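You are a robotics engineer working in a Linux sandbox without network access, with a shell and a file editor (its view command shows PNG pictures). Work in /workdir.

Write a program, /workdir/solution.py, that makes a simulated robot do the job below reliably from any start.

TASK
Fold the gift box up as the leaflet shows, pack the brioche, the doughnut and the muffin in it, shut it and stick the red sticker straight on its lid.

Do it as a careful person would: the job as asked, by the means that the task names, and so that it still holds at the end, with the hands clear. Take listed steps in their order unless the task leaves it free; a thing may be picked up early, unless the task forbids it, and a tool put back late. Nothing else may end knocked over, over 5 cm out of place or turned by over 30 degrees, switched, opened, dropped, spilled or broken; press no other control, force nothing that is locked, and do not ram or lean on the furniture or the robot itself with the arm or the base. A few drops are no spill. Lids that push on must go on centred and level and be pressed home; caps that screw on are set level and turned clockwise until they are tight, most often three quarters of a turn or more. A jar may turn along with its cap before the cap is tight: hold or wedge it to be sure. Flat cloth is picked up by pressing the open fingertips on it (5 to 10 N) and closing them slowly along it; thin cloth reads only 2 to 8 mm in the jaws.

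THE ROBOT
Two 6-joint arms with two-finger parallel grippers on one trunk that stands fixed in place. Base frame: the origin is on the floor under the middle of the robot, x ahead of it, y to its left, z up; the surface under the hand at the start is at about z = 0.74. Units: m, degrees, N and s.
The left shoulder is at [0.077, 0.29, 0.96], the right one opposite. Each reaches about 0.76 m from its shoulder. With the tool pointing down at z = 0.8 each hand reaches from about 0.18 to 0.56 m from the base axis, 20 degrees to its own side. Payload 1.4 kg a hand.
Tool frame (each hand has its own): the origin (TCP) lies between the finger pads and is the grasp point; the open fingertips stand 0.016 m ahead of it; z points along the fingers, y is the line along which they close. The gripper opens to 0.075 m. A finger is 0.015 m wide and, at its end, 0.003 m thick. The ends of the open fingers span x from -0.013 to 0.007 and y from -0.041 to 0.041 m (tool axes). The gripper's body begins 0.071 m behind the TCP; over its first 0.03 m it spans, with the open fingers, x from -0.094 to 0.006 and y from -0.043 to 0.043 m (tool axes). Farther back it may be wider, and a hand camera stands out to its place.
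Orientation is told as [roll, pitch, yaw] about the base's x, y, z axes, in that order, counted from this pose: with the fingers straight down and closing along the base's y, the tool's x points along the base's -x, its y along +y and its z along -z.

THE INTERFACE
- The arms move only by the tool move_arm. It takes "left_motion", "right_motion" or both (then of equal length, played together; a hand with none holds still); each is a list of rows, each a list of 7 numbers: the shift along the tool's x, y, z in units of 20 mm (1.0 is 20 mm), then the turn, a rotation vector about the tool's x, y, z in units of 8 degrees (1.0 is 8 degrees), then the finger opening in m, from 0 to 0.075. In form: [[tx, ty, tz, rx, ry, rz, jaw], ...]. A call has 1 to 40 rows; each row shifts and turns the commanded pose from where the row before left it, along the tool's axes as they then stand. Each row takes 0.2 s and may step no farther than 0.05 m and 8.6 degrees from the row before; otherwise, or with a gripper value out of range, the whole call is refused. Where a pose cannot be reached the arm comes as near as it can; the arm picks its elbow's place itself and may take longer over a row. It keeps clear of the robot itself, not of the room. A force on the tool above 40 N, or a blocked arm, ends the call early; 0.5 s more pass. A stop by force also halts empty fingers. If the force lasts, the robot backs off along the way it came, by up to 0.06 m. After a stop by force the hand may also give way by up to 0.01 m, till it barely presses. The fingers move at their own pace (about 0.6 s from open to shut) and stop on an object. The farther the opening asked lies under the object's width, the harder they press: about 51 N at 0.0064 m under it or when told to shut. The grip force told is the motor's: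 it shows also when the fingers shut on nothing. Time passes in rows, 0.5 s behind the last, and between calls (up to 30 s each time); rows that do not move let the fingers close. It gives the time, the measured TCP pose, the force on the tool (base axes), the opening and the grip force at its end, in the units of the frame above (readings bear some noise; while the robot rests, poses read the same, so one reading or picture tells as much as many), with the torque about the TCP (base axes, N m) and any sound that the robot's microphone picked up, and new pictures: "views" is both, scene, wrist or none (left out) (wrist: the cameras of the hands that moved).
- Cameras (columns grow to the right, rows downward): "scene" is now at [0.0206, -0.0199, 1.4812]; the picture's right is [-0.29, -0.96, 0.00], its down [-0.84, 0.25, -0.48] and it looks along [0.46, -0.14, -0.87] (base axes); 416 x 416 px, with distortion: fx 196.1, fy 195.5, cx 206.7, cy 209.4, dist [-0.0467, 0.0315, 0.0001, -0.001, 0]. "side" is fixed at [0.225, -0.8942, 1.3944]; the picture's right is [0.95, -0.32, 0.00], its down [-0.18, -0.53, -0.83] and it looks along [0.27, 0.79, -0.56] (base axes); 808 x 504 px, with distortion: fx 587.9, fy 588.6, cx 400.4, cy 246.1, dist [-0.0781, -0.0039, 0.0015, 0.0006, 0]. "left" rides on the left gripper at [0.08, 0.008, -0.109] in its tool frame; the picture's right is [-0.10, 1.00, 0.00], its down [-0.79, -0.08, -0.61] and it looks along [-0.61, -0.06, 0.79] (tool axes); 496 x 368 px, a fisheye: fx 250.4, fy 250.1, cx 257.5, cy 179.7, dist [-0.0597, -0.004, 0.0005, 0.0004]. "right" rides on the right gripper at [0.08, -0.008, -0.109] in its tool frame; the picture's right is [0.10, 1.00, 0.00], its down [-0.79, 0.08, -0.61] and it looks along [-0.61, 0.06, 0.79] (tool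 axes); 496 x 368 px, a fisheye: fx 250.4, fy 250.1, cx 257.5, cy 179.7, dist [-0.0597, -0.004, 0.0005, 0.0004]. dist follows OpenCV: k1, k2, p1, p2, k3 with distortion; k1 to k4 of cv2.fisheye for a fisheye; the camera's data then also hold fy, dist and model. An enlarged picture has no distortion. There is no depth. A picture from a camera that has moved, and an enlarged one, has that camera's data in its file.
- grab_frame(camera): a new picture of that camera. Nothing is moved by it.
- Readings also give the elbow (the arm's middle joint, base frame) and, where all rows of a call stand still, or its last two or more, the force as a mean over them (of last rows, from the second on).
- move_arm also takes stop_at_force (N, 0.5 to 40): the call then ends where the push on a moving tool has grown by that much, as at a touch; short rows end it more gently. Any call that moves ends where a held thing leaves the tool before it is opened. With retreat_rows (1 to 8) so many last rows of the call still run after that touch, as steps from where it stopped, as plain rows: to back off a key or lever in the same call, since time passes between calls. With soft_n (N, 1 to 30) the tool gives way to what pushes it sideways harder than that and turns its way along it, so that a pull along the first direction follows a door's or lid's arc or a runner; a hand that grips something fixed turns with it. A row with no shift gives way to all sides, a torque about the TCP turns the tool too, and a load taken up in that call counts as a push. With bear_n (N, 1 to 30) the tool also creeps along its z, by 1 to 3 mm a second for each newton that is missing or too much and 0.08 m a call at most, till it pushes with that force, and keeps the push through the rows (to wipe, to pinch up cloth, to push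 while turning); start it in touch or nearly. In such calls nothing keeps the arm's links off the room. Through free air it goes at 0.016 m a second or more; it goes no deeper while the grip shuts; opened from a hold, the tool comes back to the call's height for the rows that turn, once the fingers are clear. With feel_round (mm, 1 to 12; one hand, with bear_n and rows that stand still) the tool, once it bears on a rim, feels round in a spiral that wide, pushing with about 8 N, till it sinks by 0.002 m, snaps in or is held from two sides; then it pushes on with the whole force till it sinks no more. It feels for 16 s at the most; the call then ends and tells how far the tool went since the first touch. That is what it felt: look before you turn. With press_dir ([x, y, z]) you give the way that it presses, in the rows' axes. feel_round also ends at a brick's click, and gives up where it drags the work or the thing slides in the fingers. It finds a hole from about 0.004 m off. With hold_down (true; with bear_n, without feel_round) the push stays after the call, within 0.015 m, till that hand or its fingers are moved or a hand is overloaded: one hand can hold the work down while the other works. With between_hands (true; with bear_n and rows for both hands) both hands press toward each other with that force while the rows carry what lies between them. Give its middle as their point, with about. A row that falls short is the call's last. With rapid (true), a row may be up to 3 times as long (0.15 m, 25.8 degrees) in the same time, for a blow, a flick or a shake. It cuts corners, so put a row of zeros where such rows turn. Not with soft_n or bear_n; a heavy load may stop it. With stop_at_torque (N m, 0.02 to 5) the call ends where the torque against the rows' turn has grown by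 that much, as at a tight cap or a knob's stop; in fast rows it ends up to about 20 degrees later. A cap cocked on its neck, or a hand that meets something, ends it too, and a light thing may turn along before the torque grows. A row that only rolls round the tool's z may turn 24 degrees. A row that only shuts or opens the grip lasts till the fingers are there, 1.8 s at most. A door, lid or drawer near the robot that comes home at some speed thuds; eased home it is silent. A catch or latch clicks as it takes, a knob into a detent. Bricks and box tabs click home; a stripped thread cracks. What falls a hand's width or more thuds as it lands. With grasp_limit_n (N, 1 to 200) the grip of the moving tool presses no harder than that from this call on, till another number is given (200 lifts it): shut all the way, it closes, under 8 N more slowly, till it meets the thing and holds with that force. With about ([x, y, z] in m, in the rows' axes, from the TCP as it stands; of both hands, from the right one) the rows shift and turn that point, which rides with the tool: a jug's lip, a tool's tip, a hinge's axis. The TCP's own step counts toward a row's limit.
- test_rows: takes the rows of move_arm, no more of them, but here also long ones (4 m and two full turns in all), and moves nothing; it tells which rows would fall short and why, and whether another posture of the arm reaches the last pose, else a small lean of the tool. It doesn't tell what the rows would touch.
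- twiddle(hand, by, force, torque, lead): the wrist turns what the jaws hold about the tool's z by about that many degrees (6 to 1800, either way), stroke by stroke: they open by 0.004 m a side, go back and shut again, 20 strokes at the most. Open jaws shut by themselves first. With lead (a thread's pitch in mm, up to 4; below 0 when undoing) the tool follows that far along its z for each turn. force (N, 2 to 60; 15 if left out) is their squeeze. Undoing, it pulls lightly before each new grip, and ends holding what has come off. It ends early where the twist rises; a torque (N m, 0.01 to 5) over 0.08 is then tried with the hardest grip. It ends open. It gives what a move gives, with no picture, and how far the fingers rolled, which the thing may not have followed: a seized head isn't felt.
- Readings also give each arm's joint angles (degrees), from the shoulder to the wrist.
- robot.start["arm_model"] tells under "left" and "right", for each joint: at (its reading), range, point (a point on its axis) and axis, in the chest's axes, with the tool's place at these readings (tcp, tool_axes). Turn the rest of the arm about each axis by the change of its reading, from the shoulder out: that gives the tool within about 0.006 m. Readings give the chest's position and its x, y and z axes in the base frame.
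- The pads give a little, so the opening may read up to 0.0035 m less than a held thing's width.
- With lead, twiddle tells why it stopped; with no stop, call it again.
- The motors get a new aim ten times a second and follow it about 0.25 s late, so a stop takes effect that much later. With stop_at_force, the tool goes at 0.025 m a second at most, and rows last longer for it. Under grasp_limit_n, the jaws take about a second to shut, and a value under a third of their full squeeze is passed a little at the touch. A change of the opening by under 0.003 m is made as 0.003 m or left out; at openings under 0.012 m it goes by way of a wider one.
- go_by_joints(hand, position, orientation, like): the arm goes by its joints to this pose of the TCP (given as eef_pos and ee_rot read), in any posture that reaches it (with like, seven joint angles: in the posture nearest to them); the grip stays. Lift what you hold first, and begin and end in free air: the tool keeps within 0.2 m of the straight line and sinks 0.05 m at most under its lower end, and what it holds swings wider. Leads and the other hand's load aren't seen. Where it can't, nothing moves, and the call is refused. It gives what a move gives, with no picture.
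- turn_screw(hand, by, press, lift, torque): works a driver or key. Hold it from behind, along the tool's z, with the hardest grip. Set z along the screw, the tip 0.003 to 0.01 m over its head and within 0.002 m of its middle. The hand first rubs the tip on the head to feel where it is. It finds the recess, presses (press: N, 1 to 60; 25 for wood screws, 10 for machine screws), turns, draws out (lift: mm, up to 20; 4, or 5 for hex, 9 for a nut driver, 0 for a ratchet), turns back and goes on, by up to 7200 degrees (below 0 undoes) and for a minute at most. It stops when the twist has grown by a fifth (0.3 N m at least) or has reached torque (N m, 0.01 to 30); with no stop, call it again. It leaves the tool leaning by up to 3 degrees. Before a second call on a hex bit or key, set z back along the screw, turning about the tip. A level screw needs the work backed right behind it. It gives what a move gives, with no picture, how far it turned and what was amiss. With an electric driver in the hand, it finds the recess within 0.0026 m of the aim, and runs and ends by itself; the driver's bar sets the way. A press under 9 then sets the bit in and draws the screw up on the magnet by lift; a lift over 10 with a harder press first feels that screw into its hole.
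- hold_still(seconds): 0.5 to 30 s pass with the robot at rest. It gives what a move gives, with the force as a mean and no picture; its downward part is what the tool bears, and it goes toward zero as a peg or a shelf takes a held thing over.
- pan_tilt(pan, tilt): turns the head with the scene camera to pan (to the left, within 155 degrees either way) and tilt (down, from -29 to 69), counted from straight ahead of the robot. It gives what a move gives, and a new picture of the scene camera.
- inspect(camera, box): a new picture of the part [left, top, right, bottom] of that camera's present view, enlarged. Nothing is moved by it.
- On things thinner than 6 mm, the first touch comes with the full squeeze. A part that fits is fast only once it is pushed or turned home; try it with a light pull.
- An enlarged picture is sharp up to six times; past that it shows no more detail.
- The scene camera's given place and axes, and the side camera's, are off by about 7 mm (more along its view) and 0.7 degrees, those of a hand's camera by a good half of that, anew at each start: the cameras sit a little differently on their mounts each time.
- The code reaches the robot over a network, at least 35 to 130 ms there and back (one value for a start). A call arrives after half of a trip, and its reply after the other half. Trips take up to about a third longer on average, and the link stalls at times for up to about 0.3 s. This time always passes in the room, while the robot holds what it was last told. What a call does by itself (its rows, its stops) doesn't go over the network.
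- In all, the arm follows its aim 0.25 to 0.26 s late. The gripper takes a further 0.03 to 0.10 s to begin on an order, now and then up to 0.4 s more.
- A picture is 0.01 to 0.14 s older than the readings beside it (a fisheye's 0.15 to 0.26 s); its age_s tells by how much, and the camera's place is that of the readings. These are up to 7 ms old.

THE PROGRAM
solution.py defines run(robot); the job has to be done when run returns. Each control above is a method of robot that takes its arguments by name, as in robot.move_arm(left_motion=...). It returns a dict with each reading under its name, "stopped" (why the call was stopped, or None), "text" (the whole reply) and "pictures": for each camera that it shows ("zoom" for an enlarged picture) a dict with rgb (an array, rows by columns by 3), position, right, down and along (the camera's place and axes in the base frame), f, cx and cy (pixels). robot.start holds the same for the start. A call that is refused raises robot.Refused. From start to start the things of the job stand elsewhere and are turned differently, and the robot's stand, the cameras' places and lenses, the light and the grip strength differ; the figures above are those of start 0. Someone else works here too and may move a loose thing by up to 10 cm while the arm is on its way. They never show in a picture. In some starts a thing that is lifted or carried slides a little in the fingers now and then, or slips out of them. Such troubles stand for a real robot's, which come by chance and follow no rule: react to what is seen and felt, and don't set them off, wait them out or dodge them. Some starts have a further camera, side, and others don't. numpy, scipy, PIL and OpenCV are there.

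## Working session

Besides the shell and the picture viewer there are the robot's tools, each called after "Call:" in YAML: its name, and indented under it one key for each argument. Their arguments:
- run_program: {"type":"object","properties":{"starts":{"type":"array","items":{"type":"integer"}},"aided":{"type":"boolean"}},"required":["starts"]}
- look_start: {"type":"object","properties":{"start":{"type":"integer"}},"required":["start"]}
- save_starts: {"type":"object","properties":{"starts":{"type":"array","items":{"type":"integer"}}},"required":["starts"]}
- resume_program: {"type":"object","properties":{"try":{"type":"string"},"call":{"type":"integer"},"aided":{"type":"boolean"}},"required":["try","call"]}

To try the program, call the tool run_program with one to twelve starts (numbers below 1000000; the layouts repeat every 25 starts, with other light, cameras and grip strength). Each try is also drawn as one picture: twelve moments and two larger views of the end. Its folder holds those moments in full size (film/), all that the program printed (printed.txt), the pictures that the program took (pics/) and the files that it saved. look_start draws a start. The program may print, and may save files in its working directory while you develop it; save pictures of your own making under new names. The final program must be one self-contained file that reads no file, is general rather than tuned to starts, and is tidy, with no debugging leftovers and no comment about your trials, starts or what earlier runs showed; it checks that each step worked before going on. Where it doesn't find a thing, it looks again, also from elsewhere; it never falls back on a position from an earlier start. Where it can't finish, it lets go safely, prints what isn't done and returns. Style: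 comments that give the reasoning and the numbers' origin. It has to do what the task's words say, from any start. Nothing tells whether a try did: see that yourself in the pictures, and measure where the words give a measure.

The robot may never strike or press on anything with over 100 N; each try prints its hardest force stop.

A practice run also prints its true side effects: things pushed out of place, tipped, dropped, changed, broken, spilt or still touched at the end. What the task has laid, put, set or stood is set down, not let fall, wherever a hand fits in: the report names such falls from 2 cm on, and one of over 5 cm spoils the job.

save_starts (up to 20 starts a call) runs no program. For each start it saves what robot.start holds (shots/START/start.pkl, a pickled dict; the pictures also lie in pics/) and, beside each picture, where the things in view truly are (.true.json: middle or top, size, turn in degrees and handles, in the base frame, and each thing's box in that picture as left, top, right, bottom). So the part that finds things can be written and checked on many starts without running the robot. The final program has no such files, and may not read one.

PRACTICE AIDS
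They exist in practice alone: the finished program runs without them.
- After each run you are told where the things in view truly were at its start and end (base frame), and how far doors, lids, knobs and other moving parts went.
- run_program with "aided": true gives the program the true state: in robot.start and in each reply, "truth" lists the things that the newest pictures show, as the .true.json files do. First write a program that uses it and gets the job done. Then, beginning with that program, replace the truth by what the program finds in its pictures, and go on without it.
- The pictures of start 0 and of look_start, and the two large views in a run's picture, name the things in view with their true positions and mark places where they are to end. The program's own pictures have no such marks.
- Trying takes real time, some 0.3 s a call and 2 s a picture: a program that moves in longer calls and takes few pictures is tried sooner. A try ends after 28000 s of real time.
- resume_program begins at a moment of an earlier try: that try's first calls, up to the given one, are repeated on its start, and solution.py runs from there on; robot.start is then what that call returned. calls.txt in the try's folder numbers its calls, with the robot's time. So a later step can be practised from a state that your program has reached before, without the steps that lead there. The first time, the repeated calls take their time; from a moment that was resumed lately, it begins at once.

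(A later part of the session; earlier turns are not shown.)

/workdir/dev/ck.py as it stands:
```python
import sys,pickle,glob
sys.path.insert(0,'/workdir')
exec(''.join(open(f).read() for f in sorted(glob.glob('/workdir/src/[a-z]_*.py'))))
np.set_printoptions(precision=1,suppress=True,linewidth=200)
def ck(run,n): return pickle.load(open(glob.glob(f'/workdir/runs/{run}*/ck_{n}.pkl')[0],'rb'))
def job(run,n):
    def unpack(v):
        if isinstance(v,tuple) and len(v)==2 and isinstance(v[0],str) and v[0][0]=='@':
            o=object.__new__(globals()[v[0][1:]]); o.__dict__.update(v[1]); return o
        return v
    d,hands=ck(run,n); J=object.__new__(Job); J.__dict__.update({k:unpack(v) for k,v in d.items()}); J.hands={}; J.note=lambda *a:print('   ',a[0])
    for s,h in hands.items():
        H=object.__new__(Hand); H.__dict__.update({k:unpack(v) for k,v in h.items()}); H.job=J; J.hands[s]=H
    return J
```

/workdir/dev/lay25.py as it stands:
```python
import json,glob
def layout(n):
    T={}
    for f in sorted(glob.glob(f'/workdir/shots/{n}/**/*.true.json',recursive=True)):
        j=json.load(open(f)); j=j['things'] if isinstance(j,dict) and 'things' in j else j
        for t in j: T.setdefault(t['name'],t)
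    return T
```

```bash
cd /workdir && wc -l src/*.py && cat dev/mk.sh && cat dev/full.py && cat dev/fakeall.sh && cat dev/aid.py
```

```text
   286 src/a_geometry.py
   404 src/b_vision.py
   244 src/c_hand.py
    76 src/c_station.py
   367 src/c_work.py
   288 src/d_move.py
   287 src/e_walls.py
   206 src/f_sides.py
   231 src/g_lid.py
   132 src/h_sticker.py
    29 src/i_job.py
  2550 total
#!/bin/bash
cd /workdir; cat src/[a-z]_*.py dev/aid.py "$@" > solution.py; python3 -m py_compile solution.py
def experiment(j, L, R):
    j.tries = 3
    j.work()
#!/bin/bash
cd /workdir; export OMP_NUM_THREADS=1 OPENBLAS_NUM_THREADS=1
python3 dev/fake.py ${1:-0 1 2 3 4 5 6 7 8 9 10 11 12} > dev/f1.txt 2>&1 &
python3 dev/fake.py ${2:-13 14 15 16 17 18 19 20 21 22 23 24} > dev/f2.txt 2>&1; wait
cat dev/f1.txt dev/f2.txt | tr '\n' ' ' | sed 's/####/\n/g; s/Done\.//g; s/pastry moves/pm/g; s/  */ /g; s/bad {}//g' | tr -d "'" | cut -c1-330


# ================================================================ development aids
import builtins, pickle, traceback, time
np.set_printoptions(precision=1, suppress=True, linewidth=200)
_LOG = open('log.txt', 'w')
def print(*a, **k):
    builtins.print(*a, **k, file=_LOG); _LOG.flush()
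TRUE = {'front': 'front wall', 'back': 'back wall', 'lid': 'lid', 'tuck': 'tuck flap'}
for _s in ('left', 'right'):
    for _k, _n in dict(front_ear='front ear', back_ear='back ear', inner='inner wall', outer='outer wall', top='wall top', wing='lid wing').items():
        TRUE[f'{_k}_{_s}'] = f'{_s} {_n}'
def short(k): return k.replace('_left','L').replace('_right','R').replace('front_ear','fe').replace('back_ear','be')
def brief(angles, least=2.5):
    return ' '.join(f"{short(k)}={v:.0f}" for k, v in angles.items() if abs(v) > least)
def ints(a): return '[' + ' '.join('%d' % x for x in np.round(a)) + ']'
class Stop(Exception): pass
class Aided(Job):
    first, last, tries, offset = 0, 9, 4, np.zeros(3)
    def __init__(self, robot):
        self.true, self.things, self.count, self.t0 = {}, {}, 0, time.time()
        super().__init__(robot); self.absorb(robot.start)
        if 'side' in robot.start.get('pictures', {}): self.side_camera = robot.start['pictures']['side']
    def absorb(self, reply):
        for t in reply.get('truth', []): self.things[t['name']] = t
        self.true = {k: self.things['gift box ' + n]['now'] for k, n in TRUE.items() if 'gift box ' + n in self.things}
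    def call(self, name, **k):
        r = super().call(name, **k); self.absorb(r); self.count += 1
        if r.get('stopped') or 'out of reach' in r['text'] or any(w in r['text'].lower() for w in ('sound', 'click', 'heard', 'thud', 'leant')):
            print(f'#{self.count}   !!', [l[:170] for l in r['text'].split('\n') if not l.startswith(('left_', 'right_', 'chest', 'head', 'clock', 'left joints', 'right joints', 'stops so far', 'truth'))][:3])
        return r
    def true_box(self):
        t = self.things['gift box']
        R, b = rot(W, t['yaw'] + 90), t['tilt'] if t['tilt'] > 8 else 0
        return Box(R, vec(*t['centre'][:2], TABLE) - R[:, 0] * .052 * (1 - cos(b)), {**self.true, 'base': -b, 'back': self.true.get('back', 0) - b})
    def note(self, tag, h=None, thing=None):
        t = self.things.get('gift box'); s = ''
        if h: s = f'err{ints(self.box.R.T @ (h.pose()[0] - h.goal.p) * 1000)} w={h.width() * 1000:.1f} F{ints(self.box.R.T @ h.force())}'
        if t and h: s += f" box{ints(self.box.local(vec(*t['centre']) + self.offset))} {wrap(t['yaw'] + 90 - heading(self.box.R)):.0f} t{t['tilt']:.0f}"
        if thing == 'pastry' and t: thing = min(PASTRIES, key=lambda n: np.linalg.norm(vec(*self.things[n]['centre']) - h.pose()[0]))
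        if thing in self.things:
            o = self.things[thing]; s += f" | {thing[:6]} inhand{ints((vec(*o['centre']) + self.offset - h.pose()[0]) * 1000)} onbox{ints(self.true_box().local(vec(*o['centre'])))} t{o.get('tilt')}"
            if 'yaw' in o: s += f" yaw{wrap(o['yaw'] - t['yaw']):.0f}"
        print(f"#{self.count} {self.state['clock']:.0f}s", tag, s, brief(self.true) if h and not thing else '')
        if h: self.check()
    def keep(self, kind, view, **k):
        data = {n: v for n, v in view.data.items() if n != 'rgb'}; data['png'] = cv2.imencode('.png', view.rgb)[1].tobytes()
        with open('recs.pkl', 'ab') as f: pickle.dump(dict(kind=kind, count=self.count, data=data, p=view.p, R=view.R, balls=self.balls(), box=(self.box.R, self.box.p, dict(self.box.angles)), true=dict(self.true), tbox=self.things.get('gift box'), **k), f)
    def truly(self, k): return self.true_box().angles[k] if 'gift box' in self.things else 0
    def wrong(self, box, ranges): return ' '.join(f'{short(k)}={box.angles[k]:.0f}({self.truly(k):.0f})' for k in ranges)
    def note_look(self, hand, view, box, twist, after, share, ranges):
        self.keep(hand.name, view, tcp=hand.pose()[0], ranges=ranges)
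        if share < .55 or np.abs(twist[:3]).max() > .009 or any(abs(box.angles[k] - self.truly(k)) > 5 for k in ranges):
            print(f'#{self.count}   look {hand.name} share {share:.2f} d', ints(-twist[:3] * 1000), ints(-np.degrees(twist[3:])), 'sd', np.sqrt(np.diag(after)[:3]) * 1000, self.wrong(box, ranges))
    def note_survey(self, view, box, after, share, ranges):
        self.keep('scene', view, ranges=ranges); s = ''; bad = True
        if 'gift box' in self.things:
            T = self.true_box(); place = view.p + (box.p - view.p) * (TABLE - view.p[2]) / (box.p[2] - view.p[2]); d = place - T.p
            s = f'off{ints(d[:2] * 1000)} {wrap(heading(box.R) - heading(T.R)):.1f}'
            bad = np.abs(d - self.offset).max() > .004 or any(abs(box.angles[k] - self.truly(k)) > 5 for k in ranges)
            if share > .65 and np.abs(d).max() < .03: self.offset = d
        if bad or share < .7: print(f'#{self.count}   survey share {share:.2f} sd', np.sqrt(np.diag(after))[[0, 1, 5]] * 1000, 'moved', ints((box.p - self.box.p) * 1000), s, self.wrong(box, ranges))
    def note_pastry(self, view, name, place, score):
        self.keep(name, view, place=place); d = (place - self.offset - self.things[name]['centre'])[:2] * 1000 if name in self.things else np.zeros(2)
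        if score < .7 or np.abs(d).max() > 14: print(f'#{self.count}   {name} score {score:.2f} off{ints(d)}')
    def note_map(self, sights):
        for view, balls in sights: self.keep('map', view, fixed=self.fixed, mballs=balls, edge=self.edge, sticker=(self.sticker.R, self.sticker.p))
        b = self.things.get('brioche'); s = self.things.get('red sticker')
        if b and s: print(f"   edge {self.edge:.3f}({b['centre'][0] - .095:.2f}) left {self.left_edge:.3f}({b['centre'][1] + .105:.2f}) sticker off{ints((self.sticker.p - s['centre']) * 1000)} {wrap(heading(self.sticker.R) - s['yaw'] - 90):.0f}")
    def note_step(self, done, what, attempt):
        self.done = done; self.check(); print(f'== #{self.count} {self.state["clock"]:.0f}s real {time.time() - self.t0:.0f}s STEP {done} {what} try {attempt}')
        if done > self.last or attempt >= self.tries: raise Stop()
    def note_trouble(self):
        print('   at', ' < '.join(f'{f.name}:{f.lineno}' for f in traceback.extract_tb(__import__('sys').exc_info()[2])[:0:-1]), brief(self.true)); self.check()
        if self.box is not None and self.wide is not None: self.keep('trouble', self.head_view(self.box.world((30, 0, 30)), .28)); self.side()
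    def side(self, half=0.25):
        if hasattr(self, 'side_camera'):
            v = View(self.side_camera); P = self.box.world((20, 0, 50)); c, r = v.project(P); d = half * v.focal[0] / np.linalg.norm(P - v.p)
            self.call('inspect', camera='side', box=[int(max(0, c - d)), int(max(0, r - .62 * d)), int(min(807, c + d)), int(min(503, r + .62 * d))])
    def check(self):
        d = {k: v for k, v in self.__dict__.items() if k not in ('robot', 'hands', 't0')}
        d['state'] = {k: v for k, v in self.state.items() if k != 'pictures'}
        def pack(v):
            if isinstance(v, View): return ('@View', dict(v.__dict__, data={**v.data, 'rgb': None}, rgb=[0] * len(v.rgb)))
            return ('@' + type(v).__name__, v.__dict__) if isinstance(v, (Aim, Box)) else v
        d = {k: pack(v) for k, v in d.items()}
        if 'side_camera' in d: d['side_camera'] = {**d['side_camera'], 'rgb': None}
        hands = {s: {k: pack(v) for k, v in h.__dict__.items() if k != 'job'} for s, h in self.hands.items()}
        pickle.dump((d, hands), open(f'ck_{self.count}.pkl', 'wb'))
    def restore(self, run, count):
        def unpack(v):
            if isinstance(v, tuple) and len(v) == 2 and isinstance(v[0], str) and v[0][0] == '@':
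                o = object.__new__(globals()[v[0][1:]]); o.__dict__.update(v[1]); return o
            return v
        d, hands = pickle.load(open(f'/workdir/runs/{run}/ck_{count}.pkl', 'rb'))
        self.__dict__.update({k: unpack(v) for k, v in d.items() if k not in ('first', 'last', 'tries')})
        for s, h in hands.items(): self.hands[s].__dict__.update({k: unpack(v) for k, v in h.items()})
    def go_on(self):
        for name in ('get_bearings', 'raise_front', 'raise_back', 'build_sides', 'pack_pastries', 'bend_wings', 'shut')[:self.done]: setattr(type(self), name, lambda self: None)
        self.work()
def run(robot):
    j = Aided(robot)
    try: experiment(j, j.hands[1], j.hands[-1])
    except Stop: pass
    except Exception: print('CRASH', ' < '.join(f'{f.name}:{f.lineno}' for f in traceback.extract_tb(__import__('sys').exc_info()[2])[:0:-1]), traceback.format_exc().strip().split('\n')[-1])
    print(f'== END #{j.count} {j.state["clock"]:.0f}s real {time.time() - j.t0:.0f}s', brief(j.true))
```

```bash
cd /workdir && cat src/d_move.py
```

```text
# ---------------------------------------------------------------- moving the pastries and the box

def leaning(side, outward, forward=0, camera=-1):
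    """Tool axes with the jaws along the box's u and the camera inward (1: outward). The hand leans
    out to its side, and toward the lid, by so many degrees."""
    return rot(V, forward) @ rot(U, -side * outward) @ tool(W, camera * side * U)


def pastry_aim(place, yaw, height=0, jaw=34):
    """The hand round a pastry. It leans by 35 degrees, which keeps it clear of the open lid."""
    return Aim(vec(*place[:2], TABLE + 0.021 + height / 1000), rot(W, yaw) @ rot(V, -35) @ tool(W, V), jaw / 1000)


def press_aim(side, tip, towards, lean, push):
    """Shut fingers that push at a point of the table. They lean to the shoulder as it lies from towards."""
    R = tool(W + lean * unit(vec(0.06, 0.3 * side, TABLE) - towards), rot(W, 20 * side) @ V)
    lever = R @ fingertip(0, 0)
    return Aim(tip - lever, R, 0, np.r_[push, np.cross(lever, push)])


def held_front(box):
    """The front wall is held a little open, which leaves room for its ears, until a side wall has locked it square."""
    return 90 if max(box.angles["outer_left"], box.angles["outer_right"]) > 76 else 87


def hold_aim(box, side, jaw=0):
    """The upright front wall in the jaws, 30 mm deep, on the hand's own side."""
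    front = held_front(box)
    return aim(box, box.on("front", -78, 55 * side, front=front), leaning(side, 25, front - 90, 1), jaw)


class Mover(Worker):
    def best_yaw(self, *places):
        """The direction from which the left hand takes a pastry best at all these places, and its margin."""
        yaws = np.arange(-120, 46, 15)
        goals = [pastry_aim(place, yaw, height, 70) for yaw in yaws for place in places for height in (12, 65)]
        hand = self.hands[1]
        margins = np.minimum(hand.ease_of(goals, self.room(hand)), 20).reshape(len(yaws), -1).min(1)
        best = np.argmax(margins - np.abs(yaws + 15) / 20)
        return yaws[best], margins[best]

    def off_card(self, places):
        """How far the middle of a pastry's foot is from the card."""
        return cKDTree(self.box.surface()).query(places - 0.022 * W)[0]

    def grasp(self, name, yaw_for, high=0):
        """Closes the left hand round a pastry, so many mm above its middle; yaw_for gives the hand's direction for a place."""
        hand, place = self.hands[1], self.pastries.pop(name)

        def spot(half):
            view = self.hand_view(hand)
            seen, score = find_pastry(view, name, vec(*place[:2], TABLE + 0.022), half)
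            self.note_pastry(view, name, seen, score)
            if score < 0.25:
                raise Trouble(f"the left camera does not find the {name}")
            return seen

        for _ in range(3):
            yaw = yaw_for(place)
            hand.travel(pastry_aim(place, yaw, 60, 72))
            seen = spot(0.11)
            if np.linalg.norm(seen - place) < 0.03:
                break
            place = seen
        # The card's glow changes a pastry's colours from close by, so there the card itself is the landmark.
        by_card = self.off_card(place) < 0.045
        if by_card:
            self.look(hand)
        hand.move(pastry_aim(place if by_card else seen, yaw, 28, 72))
        hand.settle()
        if not by_card:
            place = seen
            place = spot(0.02)
        hand.move(pastry_aim(place, yaw, 28, 72), pastry_aim(place, yaw, high, 72), step=0.012)
        hand.settle()
        # A pastry of 50 mm pushes back with about 1 N at 34 mm, far under what dents it.
        # Fingers that stop short of that are rubbing on the table.
        while hand.grip(34, 4) > 38 and high < 12:
            high += 4
            hand.move(pastry_aim(place, yaw, high))
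        hand.laden = place, yaw, high
        self.note(f"taken {name} {yaw} {high}", hand, name)

    def take(self, name, *later):
        hand = self.hands[1]
        self.grasp(name, lambda place: self.best_yaw(place, *later)[0])
        hand.move(pastry_aim(*hand.laden[:2], 45), step=0.012)
        return hand.laden[1]

    def way_off(self, name):
        """The hand's direction, and the shortest clear way along its jaws, that take a pastry off the blank."""
        place = self.pastries.pop(name)
        room, ways = Room(self.obstacles()), []
        self.pastries[name] = place
        for yaw, sign in product(range(-90, 46, 15), (1, -1)):
            line = place + sign * np.arange(0, 0.11, 0.005)[:, None] * (rot(W, yaw) @ V)
            free = (self.off_card(line) > 0.04) & (line[:, 0] > self.edge + 0.03)
            way = line[free.argmax()] - place
            goals = [pastry_aim(place, yaw, 0, 70), pastry_aim(place + way, yaw, 0, 70)]
            margin = min(self.hands[1].ease_of(goals, room).min(), 1000 * room.tree.query(place + 1.5 * way)[0] - 20, 8)
            ways.append((margin - free.argmax() - 99 * (not free.any()), yaw, way))
        return max(ways, key=itemgetter(0))[1:]

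    def pin_blank(self, grasp, way):
        """The right hand holds the blank down, in line with the way that the left hand is to pull from its grasp."""
        hand = self.hands[-1]
        room = Room(self.obstacles(), arm_balls(1, joints(1, grasp.p, grasp.R), grasp.jaw))
        spots = self.box.surface()[::7]
        spots = spots[cKDTree(footprint(self.shape())[:len(OWNER) // 5]).query(self.box.local(spots) / 1000)[0] > 0.014]
        aside = np.abs(np.cross(spots - grasp.p, unit(way))[:, 2])
        # The more upright the hand is, the less its soft wrist has to bear.
        pins = [[press_aim(-1, spot, spot, lean, -13 * W - 3 * unit(way)) for spot in spots] for lean in (0.1, 0.35)]
        merits = [np.minimum(hand.ease_of(goals, room), 12) - 200 * aside - 3 * k for k, goals in enumerate(pins)]
        pin = [*pins[0], *pins[1]][np.argmax(merits)]
        self.note(f"pin {self.box.local(pin.p)} {np.max(merits):.0f} {np.argmax(merits) // len(spots)}")
        self.approach(hand, pin.backed(0), 0.025)
        hand.move(pin.backed(0.006), pin.backed(0), pin, step=0.006)

    def pull_free(self, name):
        """A pastry that stands on the blank clings to it, and lifts it when it is lifted. So the blank
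        is held down while the pastry is drawn off it, level and with no more force than that takes."""
        hand, other = self.hands[1], self.hands[-1]
        yaw, way = self.way_off(name)
        self.note(f"pull {name} yaw {yaw} way {way * 1000}")
        self.pin_blank(pastry_aim(self.pastries[name], yaw, 0, 72), way)
        # Higher fingers would ride over the soft pastry; these pass 2 mm over the card.
        self.grasp(name, lambda place: yaw, -3)
        place, _, high = hand.laden
        hand.grip(22, 4)
        force, gone = 2.5, 0
        while force < 10.5 and gone < np.linalg.norm(way) + 0.005:
            # Turning to and fro keeps the joints' friction from taking up the force.
            here = place + gone * unit(way)
            hand.move(*[pastry_aim(here, yaw + twist, high, 22).pushing(force * unit(way)) for twist in (12, -12, 12, -12, 0)], step=0.006)
            before, gone = gone, (hand.pose()[0] - place) @ unit(way)
            force += 1.25 * (gone - before < 0.006)
            self.note(f"c{force} {gone * 1000:.0f} g{hand.value('grasp_force')}", hand, name)
        # A pastry that has come free goes along as the hand draws it farther with no push.
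        place = place + (gone + 0.015) * unit(way)
        hand.move(pastry_aim(place, yaw, high + 4, 22), step=0.006)
        hand.grip(34, 4)
        hand.laden = place, yaw, high + 2
        self.note("pulled", hand, name)
        hand.move(pastry_aim(place, yaw, 45), step=0.012)
        other.move(other.goal.backed(0), other.goal.backed(0.04), step=0.015)
        self.shelve(name, self.parking(), yaw)
        self.survey()

    def set_down(self, place, yaw, floor=0):
        hand = self.hands[1]
        height = floor + hand.laden[2]
        hand.move(pastry_aim(place, yaw, height + 12), step=0.02)
        hand.settle()
        hand.move(pastry_aim(place, yaw, height), step=0.008)
        hand.settle(tolerance=0.003, rounds=1)
        self.note("put", hand, "pastry")
        hand.laden = None
        hand.grip(58, 4)
        hand.move(pastry_aim(place, yaw, 70, 58), step=0.02)

    def release(self):
        """A pastry that is still in the air is first put back where it came from."""
        hand = self.hands[1]
        if hand.laden and hand.pose()[0][2] > TABLE + 0.04:
            with suppress(Trouble):
                hand.travel(pastry_aim(*hand.laden[:2], 66))
                self.set_down(*hand.laden[:2])
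        hand.laden = None
        super().release()

    def parking(self):
        """A free spot for a pastry on the wooden table, which adjoins the green one on the left at the same height."""
        spots = [vec(max(self.edge, 0.25) + x, max(self.left_edge + 0.075, 0.42), TABLE + 0.024) for x in (0.24, 0.155, 0.07, 0.325)]
        return max(spots, key=lambda spot: min([0.07] + [np.linalg.norm(spot - place) for place in self.pastries.values()]))

    def shelve(self, name, spot, yaw):
        """Carries the pastry that has been lifted to a spot, and checks where all of them are."""
        self.hands[1].move(pastry_aim(spot, yaw, 45))
        self.set_down(spot, yaw)
        self.pastries[name] = spot
        self.find_pastries()

    def put_aside(self, name):
        spot = self.parking()
        self.shelve(name, spot, self.take(name, spot))

    def shape(self, **angles):
        return Box(ORIGIN.R, ORIGIN.p, {**self.box.angles, **angles})

    def station(self, shape, aims, pastries=True):
        return find_station(self.box, shape, aims, self.hands, self.obstacles() if pastries else self.fixed, self.edge)

    def best_side(self, shape, aims):
        """The side whose hand does a step best, given the step's aims for a side."""
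        return min(self.hands, key=lambda side: self.station(shape, aims(side), False)[1])

    def handiest(self, goals):
        """The hand that reaches its goals best where the box stands now."""
        room = Room(self.obstacles())
        return max(self.hands.values(), key=lambda hand: hand.ease_of(goals(hand.side), room).min())

    def make_room(self, shape, aims):
        """The best place for the box, once the pastries that are in the way have been put aside."""
        target, cost = self.station(shape, aims)
        best, least = self.station(shape, aims, False)
        if np.isinf(least):
            raise Trouble("there is no place on the table where the hands reach all that they must")
        # Moving pastries is only worth it for some 10 degrees or mm of margin.
        target = best if cost > least + 6 else target
        self.note(f"station {target.p[:2] * 1000} {heading(target.R):.0f} cost {cost:.1f} free {least:.1f}")
        swept = [place.p + footprint(shape) @ place.R.T for place in route(self.box, target, shape, self.fixed)]
        tree = cKDTree(np.vstack(swept)[:, :2])
        goals = [(side, goal.carried(ORIGIN, target)) for side, goal, *_ in aims]
        arms = [arm_balls(side, joints(side, goal.p, goal.R), goal.jaw) for side, goal in goals]
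        centres, radii = np.vstack([centres for centres, _ in arms]), np.hstack([radii for _, radii in arms])

        def gap(place):
            return min(tree.query(place[:2])[0], np.min(np.linalg.norm(place - centres, axis=1) - radii)) - 0.028

        for name in sorted(self.pastries, key=lambda name: -self.pastries[name][0]):
            if name in self.pastries and self.pastries[name][1] < self.left_edge and gap(self.pastries[name]) < 0.008:
                self.let_go(self.hands[1])
                self.put_aside(name)
                if not any(hand.holding for hand in self.hands.values()):
                    stays = same_place(target, self.box)
                    self.survey()
                    target = self.box if stays else target
        return target

    def pinch(self, hand, limit=200):
        """Shuts the jaws on the card, which is 1.5 mm thick and reads 1.2 to 2."""
        hand.grip(0, limit)
        self.check_grip(hand)

    def check_grip(self, hand):
        if not 0.0007 < hand.width() < 0.004:
            hand.holding = False
            raise Trouble(f"the {hand.name} hand does not have the card")

    def hold(self, hand):
        """Takes the box by its front wall."""
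        if hand.holding:
            return
        self.let_go(self.hands[-hand.side])
        self.park(self.hands[-hand.side])
        goal = hold_aim(self.box, hand.side, 40)
        self.approach(hand, goal, 0.045, front=(48, 100))
        # Over a wall that leans out, the jaws come down farther out, so that no finger lands on it.
        out = np.clip(0.056 * cos(self.box.angles["front"]) - 0.01, 0, 0.02)
        if out > 0.002:
            start = goal.moved(-out * self.box.R[:, 0])
            hand.move(start.backed(0.04), start)
        hand.move(goal)
        hand.settle()
        self.pinch(hand)
        hand.holding, self.box.angles["front"] = True, held_front(self.box)
        self.note("holding", hand)

    def let_go(self, hand):
        if hand.holding:
            hand.lag, hand.holding = np.zeros(6), False
            hand.move(hand.goal.backed(0))
            hand.grip(40)
            hand.move(hand.goal.backed(0.045))
            self.park(hand)
            self.survey()

    def carry(self, hand, target, shape):
        """Takes the box, which the hand holds, to another place, 4 mm above the table."""
        box, held = self.box, hand.goal
        if same_place(box, target):
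            return
        places = route(box, target, shape, self.obstacles())
        hand.move(*[held.carried(box, place).moved(0.004 * W) for place in places], held.carried(box, target))
        hand.settle([W])
        self.box = Box(target.R, target.p, box.angles)
        self.note(f"carried {target.p[:2] * 1000} {heading(target.R):.0f}", hand)
        self.check_grip(hand)

    def move_box(self, holder, shape, aims):
        """Sets the box where the hands reach the aims, and leaves it in the holder's grip."""
        target = self.make_room(shape, [*aims, (holder.side, hold_aim(shape, holder.side))])
        self.hold(holder)
        if not same_place(self.box, target):
            self.park(self.hands[-holder.side])
        self.carry(holder, target, shape)
```

```bash
cd /workdir && cat > dev/clean.sh <<'EOF'
#!/bin/bash
cd /workdir; cat src/[a-z]_*.py | grep -vE '^\s*self\.(job\.)?note' > solution.py; python3 -m py_compile solution.py && echo built $(wc -l < solution.py)
EOF
chmod +x dev/clean.sh; dev/clean.sh; grep -n "note" solution.py; cat src/i_job.py
```

```text
built 2491


# ---------------------------------------------------------------- the job

class Job(Labeller):
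    def work(self):
        """Does the steps in their order. Each looks for itself at what is still to do, so it can be tried again."""
        steps = [("find the things", self.get_bearings), ("raise the front wall", self.raise_front),
                 ("raise the back wall", self.raise_back), ("build the side walls", self.build_sides),
                 ("pack the pastries", self.pack_pastries), ("bend the lid's wings", self.bend_wings),
                 ("shut the lid", self.shut), ("stick the sticker on", self.label)]
        for done, (what, step) in enumerate(steps):
            for attempt in range(6):
                self.note_step(done, what, attempt)
                try:
                    step()
                    break
                except Trouble as why:
                    print(f"Trying to {what}: {why}.")
                    self.note_trouble()
                    self.release()
            else:
                print("Not done: " + "; ".join(what for what, _ in steps[done:]) + ".")
                return
        print("Done.")


def run(robot):
    Job(robot).work()
```

Call:
run_program:
  starts: [221]

```text
start 221: the program ran to its end; ended at 1273 s after 818 calls; force stops 0; side effects: none; picture: runs/093_start221/film.png
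truly, at the start (base frame, m): gift box middle [0.389, -0.005, 0.741], turned -88.0 degrees; brioche middle [0.395, 0.295, 0.757]; gift box inside top [0.393, -0.005, 0.742], turned -88.0 degrees; doughnut middle [0.486, 0.296, 0.758]; muffin middle [0.575, 0.292, 0.758]; red sticker middle [0.529, -0.349, 0.815], turned -90.0 degrees; gift box left front ear middle [0.306, 0.129, 0.741], turned to -0.0 degrees (shut 90.0, open 0.0); gift box left wall top middle [0.383, 0.169, 0.741], turned to 0.0 degrees (shut 90.0, open 0.0); gift box left inner wall middle [0.383, 0.199, 0.741], turned to 0.0 degrees (shut 90.0, open 0.0); gift box left outer wall middle [0.384, 0.139, 0.741], turned to 0.0 degrees (shut 90.0, open 0.0); gift box left back ear middle [0.463, 0.133, 0.741], turned to 0.0 degrees (shut 90.0, open 0.0); gift box front wall middle [0.309, -0.007, 0.741], turned to -0.0 degrees (shut 90.0, open 0.0); cocoa bun packet middle [0.455, -0.64, 0.819], turned -90.0 degrees; gift box right inner wall middle [0.394, -0.209, 0.741], turned to 0.0 degrees (shut 90.0, open 0.0); green label clip middle [0.36, -0.695, 0.777], turned -90.0 degrees; gift box back wall middle [0.469, -0.003, 0.741], turned to -0.0 degrees (shut 90.0, open 0.0)
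truly, at the end (base frame, m): gift box middle [0.373, -0.067, 0.741], turned -93.0 degrees; brioche middle [0.376, -0.134, 0.759]; gift box inside top [0.377, -0.067, 0.742], turned -93.0 degrees; doughnut middle [0.38, -0.067, 0.759]; muffin middle [0.388, -0.007, 0.76]; red sticker middle [0.371, -0.067, 0.796], turned -93.0 degrees; gift box right wall top middle [0.366, -0.18, 0.797], turned to 85.8 degrees (shut 90.0, open 0.0); gift box right front ear middle [0.337, -0.178, 0.768], turned to 89.5 degrees (shut 90.0, open 0.0); gift box right outer wall middle [0.366, -0.182, 0.769], turned to 89.5 degrees (shut 90.0, open 0.0); cocoa bun packet middle [0.455, -0.64, 0.819], turned -90.0 degrees; gift box right inner wall middle [0.367, -0.177, 0.77], turned to 93.5 degrees (shut 90.0, open 0.0); gift box right lid wing middle [0.366, -0.172, 0.774], turned to 95.8 degrees (shut 90.0, open 0.0); gift box right back ear middle [0.395, -0.182, 0.767], turned to 89.5 degrees (shut 90.0, open 0.0); green label clip middle [0.36, -0.695, 0.777], turned -90.0 degrees; label feeder middle [0.577, -0.35, 0.777], turned -90.0 degrees; sugared bun packet middle [0.545, -0.64, 0.819], turned -85.0 degrees
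truly, parts that move: gift box left front ear turns from 90 (shut) to 0 (open) degrees: -0 at the start, -3.4 to 156.1 on the way, 89.5 at the end; gift box left wall top turns from 90 (shut) to 0 (open) degrees: 0 at the start, -0.5 to 88.3 on the way, 86.4 at the end; gift box left inner wall turns from 90 (shut) to 0 (open) degrees: 0 at the start, -0.4 to 128.1 on the way, 93.3 at the end; gift box left outer wall turns from 90 (shut) to 0 (open) degrees: 0 at the start, -2.1 to 90.7 on the way, 89.5 at the end; gift box left back ear turns from 90 (shut) to 0 (open) degrees: 0 at the start, -2.1 to 157.6 on the way, 89.5 at the end; gift box front wall turns from 90 (shut) to 0 (open) degrees: -0 at the start, -0 to 136.5 on the way, 89.3 at the end; gift box right inner wall turns from 90 (shut) to 0 (open) degrees: 0 at the start, 0 to 109 on the way, 93.5 at the end; gift box back wall turns from 90 (shut) to 0 (open) degrees: -0 at the start, -0.1 to 142.6 on the way, 91.2 at the end
Trying to build the side walls: the left side does not click home.
Trying to build the side walls: the left side does not click home.
Done.
```

```bash
cd /workdir && ls runs/093_start221 | head -20 && cp solution.py /tmp/solution_093.py && cat runs/093_start221/printed.txt
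```

```text
calls.txt
film
film.png
pics
printed.txt
solution.py
Trying to build the side walls: the left side does not click home.
Trying to build the side walls: the left side does not click home.
Done.
```

View /workdir/runs/093_start221/film.png

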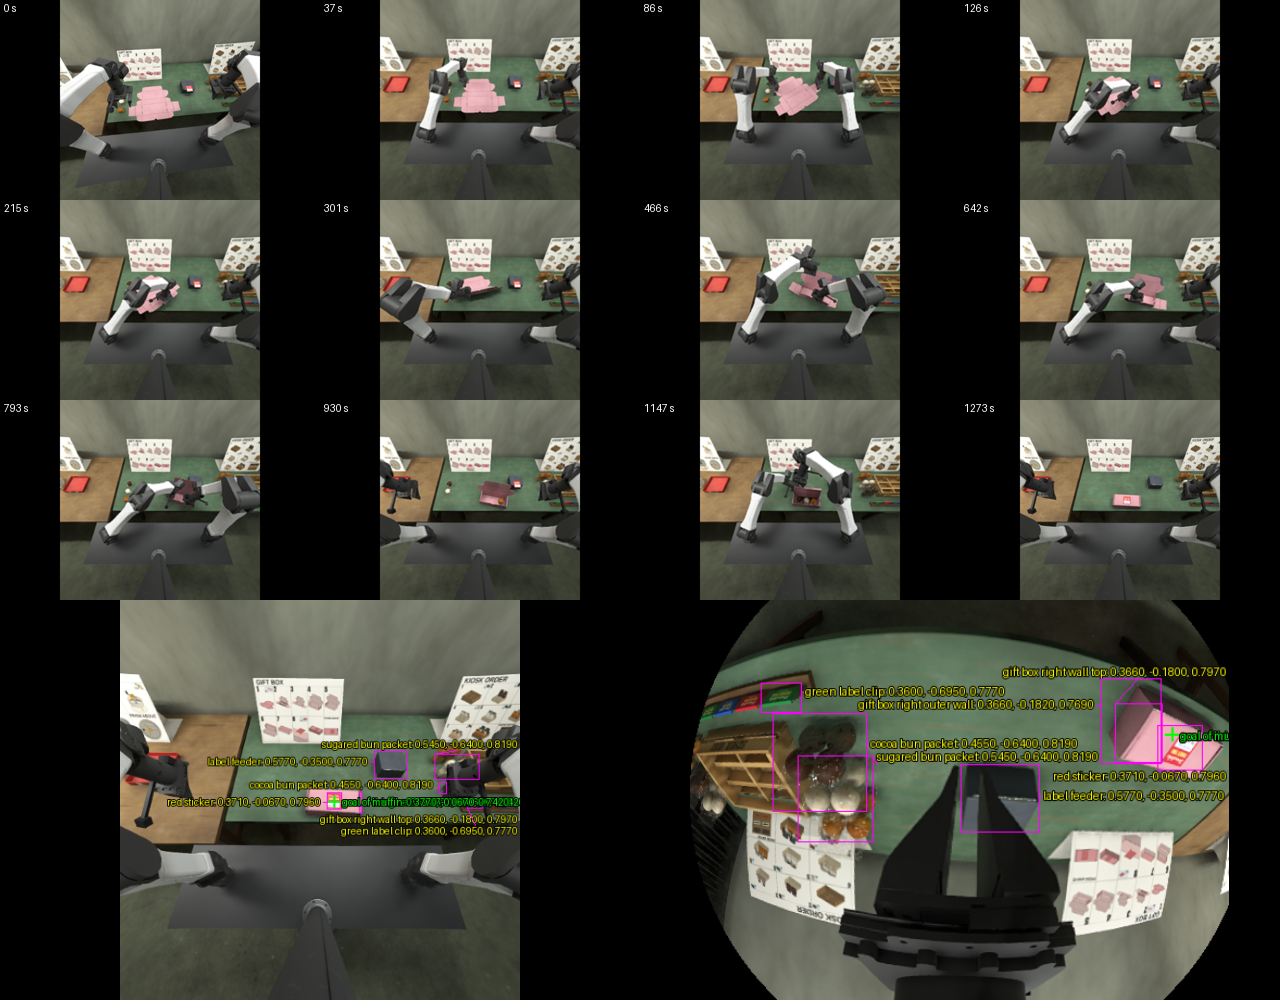

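```bash
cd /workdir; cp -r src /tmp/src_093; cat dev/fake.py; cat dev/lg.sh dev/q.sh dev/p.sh
```

```text
"""kinematic dry run: python3 dev/fake.py layout..."""
exec(open('/workdir/dev/ck.py').read()); exec(open('/workdir/dev/lay25.py').read())
import time,traceback
class FakeRobot:
    class Refused(Exception): pass
    def __init__(s):
        s.pose={1:(vec(.31,.12,.955),np.diag([-1.,1,-1])),-1:(vec(.29,-.16,1.02),np.diag([-1.,1,-1]))}; s.jaw={1:.075,-1:.075}; s.clock=0; s.start=s.reply(); s.worst={}
    def reply(s):
        r={'text':'','stopped':None,'clock':s.clock}
        for k,n in ((1,'left'),(-1,'right')):
            p,R=s.pose[k]; r[n+'_eef_pos']=list(p); r[n+'_ee_rot']=list(Rotation.from_matrix(R@np.diag([-1,1,-1])).as_euler('xyz',degrees=True))
            r[n+'_joint angles']=list(np.insert(joints(k,p,R),2,0)); r[n+'_gripper_width']=max(s.jaw[k],.0015); r[n+'_contact_force']=[0,0,0]
        return r
    def hold_still(s,seconds): s.clock+=seconds; return s.reply()
    def move_arm(s,left_motion=None,right_motion=None,**k):
        rows={k:m for k,m in ((1,left_motion),(-1,right_motion)) if m}
        for i in range(len(next(iter(rows.values())))):
            for k,m in rows.items():
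                p,R=s.pose[k]; r=np.array(m[i]); assert np.linalg.norm(r[:3])*.02<=.05 and np.linalg.norm(r[3:6])*8<=8.6 and 0<=r[6]<=.075,r
                s.pose[k]=(p+R@r[:3]*.02,R@turn(np.radians(r[3:6]*8))); s.jaw[k]=r[6]
            s.clock+=.2
            for k in rows: s.job.watch(k)
        s.clock+=.6; return s.reply()
class Fake(Job):
    def __init__(s,n):
        s.T=layout(n); r=FakeRobot(); r.job=s; super().__init__(r); s.world={k:vec(*s.T[k]['centre'][:2],TABLE+.024) for k in PASTRIES}; s.bad={}; s.t0=time.time()
    def watch(s,k):
        h=s.hands[k]
        if s.box is None or h.goal.wrench.any(): return
        q=joints(k,*s.robot.pose[k]); c,r=arm_balls(-k,joints(-k,*s.robot.pose[-k]),s.robot.jaw[-k]); jaw=s.robot.jaw[k]
        for name,g in (('things',Room(s.obstacles()).clearance(k,q,jaw)),('arm',Room(np.zeros((1,3)),(c,r)).clearance(k,q,jaw)+.005),('plate',off_plate(k,q,jaw)[0])):
            if g<0:
                f=[f.name for f in traceback.extract_stack() if f.name not in('move','send','call','move_arm','watch','<module>','work','approach','settle')]; key=(name,h.name[0],*f[-2:]); s.bad[key]=min(s.bad.get(key,0),round(g*1000))
    def note(s,tag,h=None,thing=None):
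        if tag.startswith(('station','taken','hold ','spots','carried')) and s.verbose: print('   ',tag)
        if tag.startswith('station'): s.costs.append((s.done,tag.split('cost')[1].split()[0]))
        if tag.startswith('taken'): s.carried=thing; s.moves+=1
        if tag=='put': s.world[s.carried]=vec(*h.pose()[0][:2],TABLE+.024)
        if tag=='rolled': s.box.angles['front']+=22
        if tag=='squeezed': s.clicks+=2
        if tag=='dabbed': s.dabbed=1
        if tag=='slid': s.slides+=1
    def note_step(s,done,what,attempt):
        s.done=done
        if s.verbose: print(f'== {what} {attempt} {s.robot.clock:.0f}s cpu {time.time()-s.t0:.0f}')
        if attempt: raise KeyboardInterrupt
    def note_trouble(s): print('   at',' < '.join(f.name for f in traceback.extract_tb(sys.exc_info()[2])[:0:-1]))
    def note_map(s,*a): pass
    def note_pastry(s,*a): pass
    def look(s,hand,**k): pass
    def calibrate(s,hand): hand.calibrated=True
    def glance(s,*a,**k): s.box=Box(s.box.R,s.box.p,s.box.angles); return True
    def head_view(s,*a): return None
    def find_lid(s,**k): pass
    def hand_view(s,*a): return None
    def spot_sticker(s,hand,frame,*a): return frame
    def find_blank(s): b=s.T['gift box']; s.box=Box(rot(W,b['yaw']+90),vec(*b['centre'][:2],TABLE))
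    def find_sticker(s): t=s.T['red sticker']; s.sticker=Box(rot(W,t['yaw']+90),vec(*t['centre']))
    def call(s,name,**k):
        if name=='pan_tilt': return {'pictures':{'scene':None}}
        return super().call(name,**k)
View=lambda p:None
def map_table(view):
    e=J.T['brioche']['centre'][0]-.095; l=J.T['brioche']['centre'][1]+.105
    foot=np.array([(e+.46,y,TABLE) for y in np.arange(-.2,.17,.015)])
    return e,l,(foot[:,None]+np.arange(0,.26,.02)[:,None]*vec(.5,0,1)).reshape(-1,3)
def map_clutter(*a): return np.vstack([np.mgrid[J.edge+.13:.8:.02,0:1,0:.17:.02].reshape(3,-1).T+vec(0,J.left_edge-.983,TABLE),np.mgrid[J.edge+.03:.8:.02,0:1,0:.17:.02].reshape(3,-1).T+vec(0,J.left_edge-1.06,TABLE)])
def find_pastry(view,name,near,half,*a): return J.world[name].copy(),1
def fit_sticker(view,frame,*a): return frame,J.dabbed
for n in sys.argv[1:]:
    if n=='v': continue
    J=Fake(int(n)); J.verbose='v' in sys.argv; J.costs=[]; J.moves=J.slides=J.dabbed=0; print('#### layout',n)
    try: J.work()
    except KeyboardInterrupt: pass
    print(f'  {J.robot.clock:.0f}s cpu {time.time()-J.t0:.0f} pastry moves {J.moves} slides {J.slides} costs',' '.join(f'{a}:{b}' for a,b in J.costs)); print('  bad',J.bad,flush=True)
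#!/bin/bash
# lg.sh run start [n]: step starts + n lines before each trouble
f=/workdir/runs/$1_start$2/log.txt; n=${3:-3}
echo "--- $2: $(grep STEP $f | awk '{printf "%s@%s ", $7, $3}') $(grep -c HEAL $f) heals $(grep -E '^Done' $f)"
grep -B$n -A1 -E '^(Trying|CRASH|Not done)' $f | grep -v -E 'STEP|^--' | sed -E 's/ (fe|be|inner|outer|top)[LR]=(8[4-9]|9[0-5])\b//g; s/ (front|back)=(89|90|91)\b//g; s/:[0-9]+//g; s/ < work//; s/Trying to/T/' | cut -c1-${4:-190}
#!/bin/bash
d=$(ls -d /workdir/runs/* | tail -1); sed -E 's/^#([0-9]+) [0-9]+s//; s/ err\[[^]]*\]//; s/ t0 \|/ |/; s/ tNone.*//; s/ (brioch|doughn|muffin) inhand/ in/; s/onbox/on/; s/ +/ /g' $d/log.txt | cut -c1-140
#!/bin/bash
grep -E "variant| (pull|lifted|c[0-9]|END) .*(onbox|way)|CRASH|arm stop" runs/$1/log.txt | sed -E 's/^#([0-9]+) [0-9]+s//; s/ err\[[^]]*\]//; s/ box\[.*\|//; s/ tNone.*//; s/ (brioch|doughn|muffin) inhand/ in/; s/onbox/on/; s/ +/ /g; s/ gf=[0-9.]+//' | cut -c1-110
```

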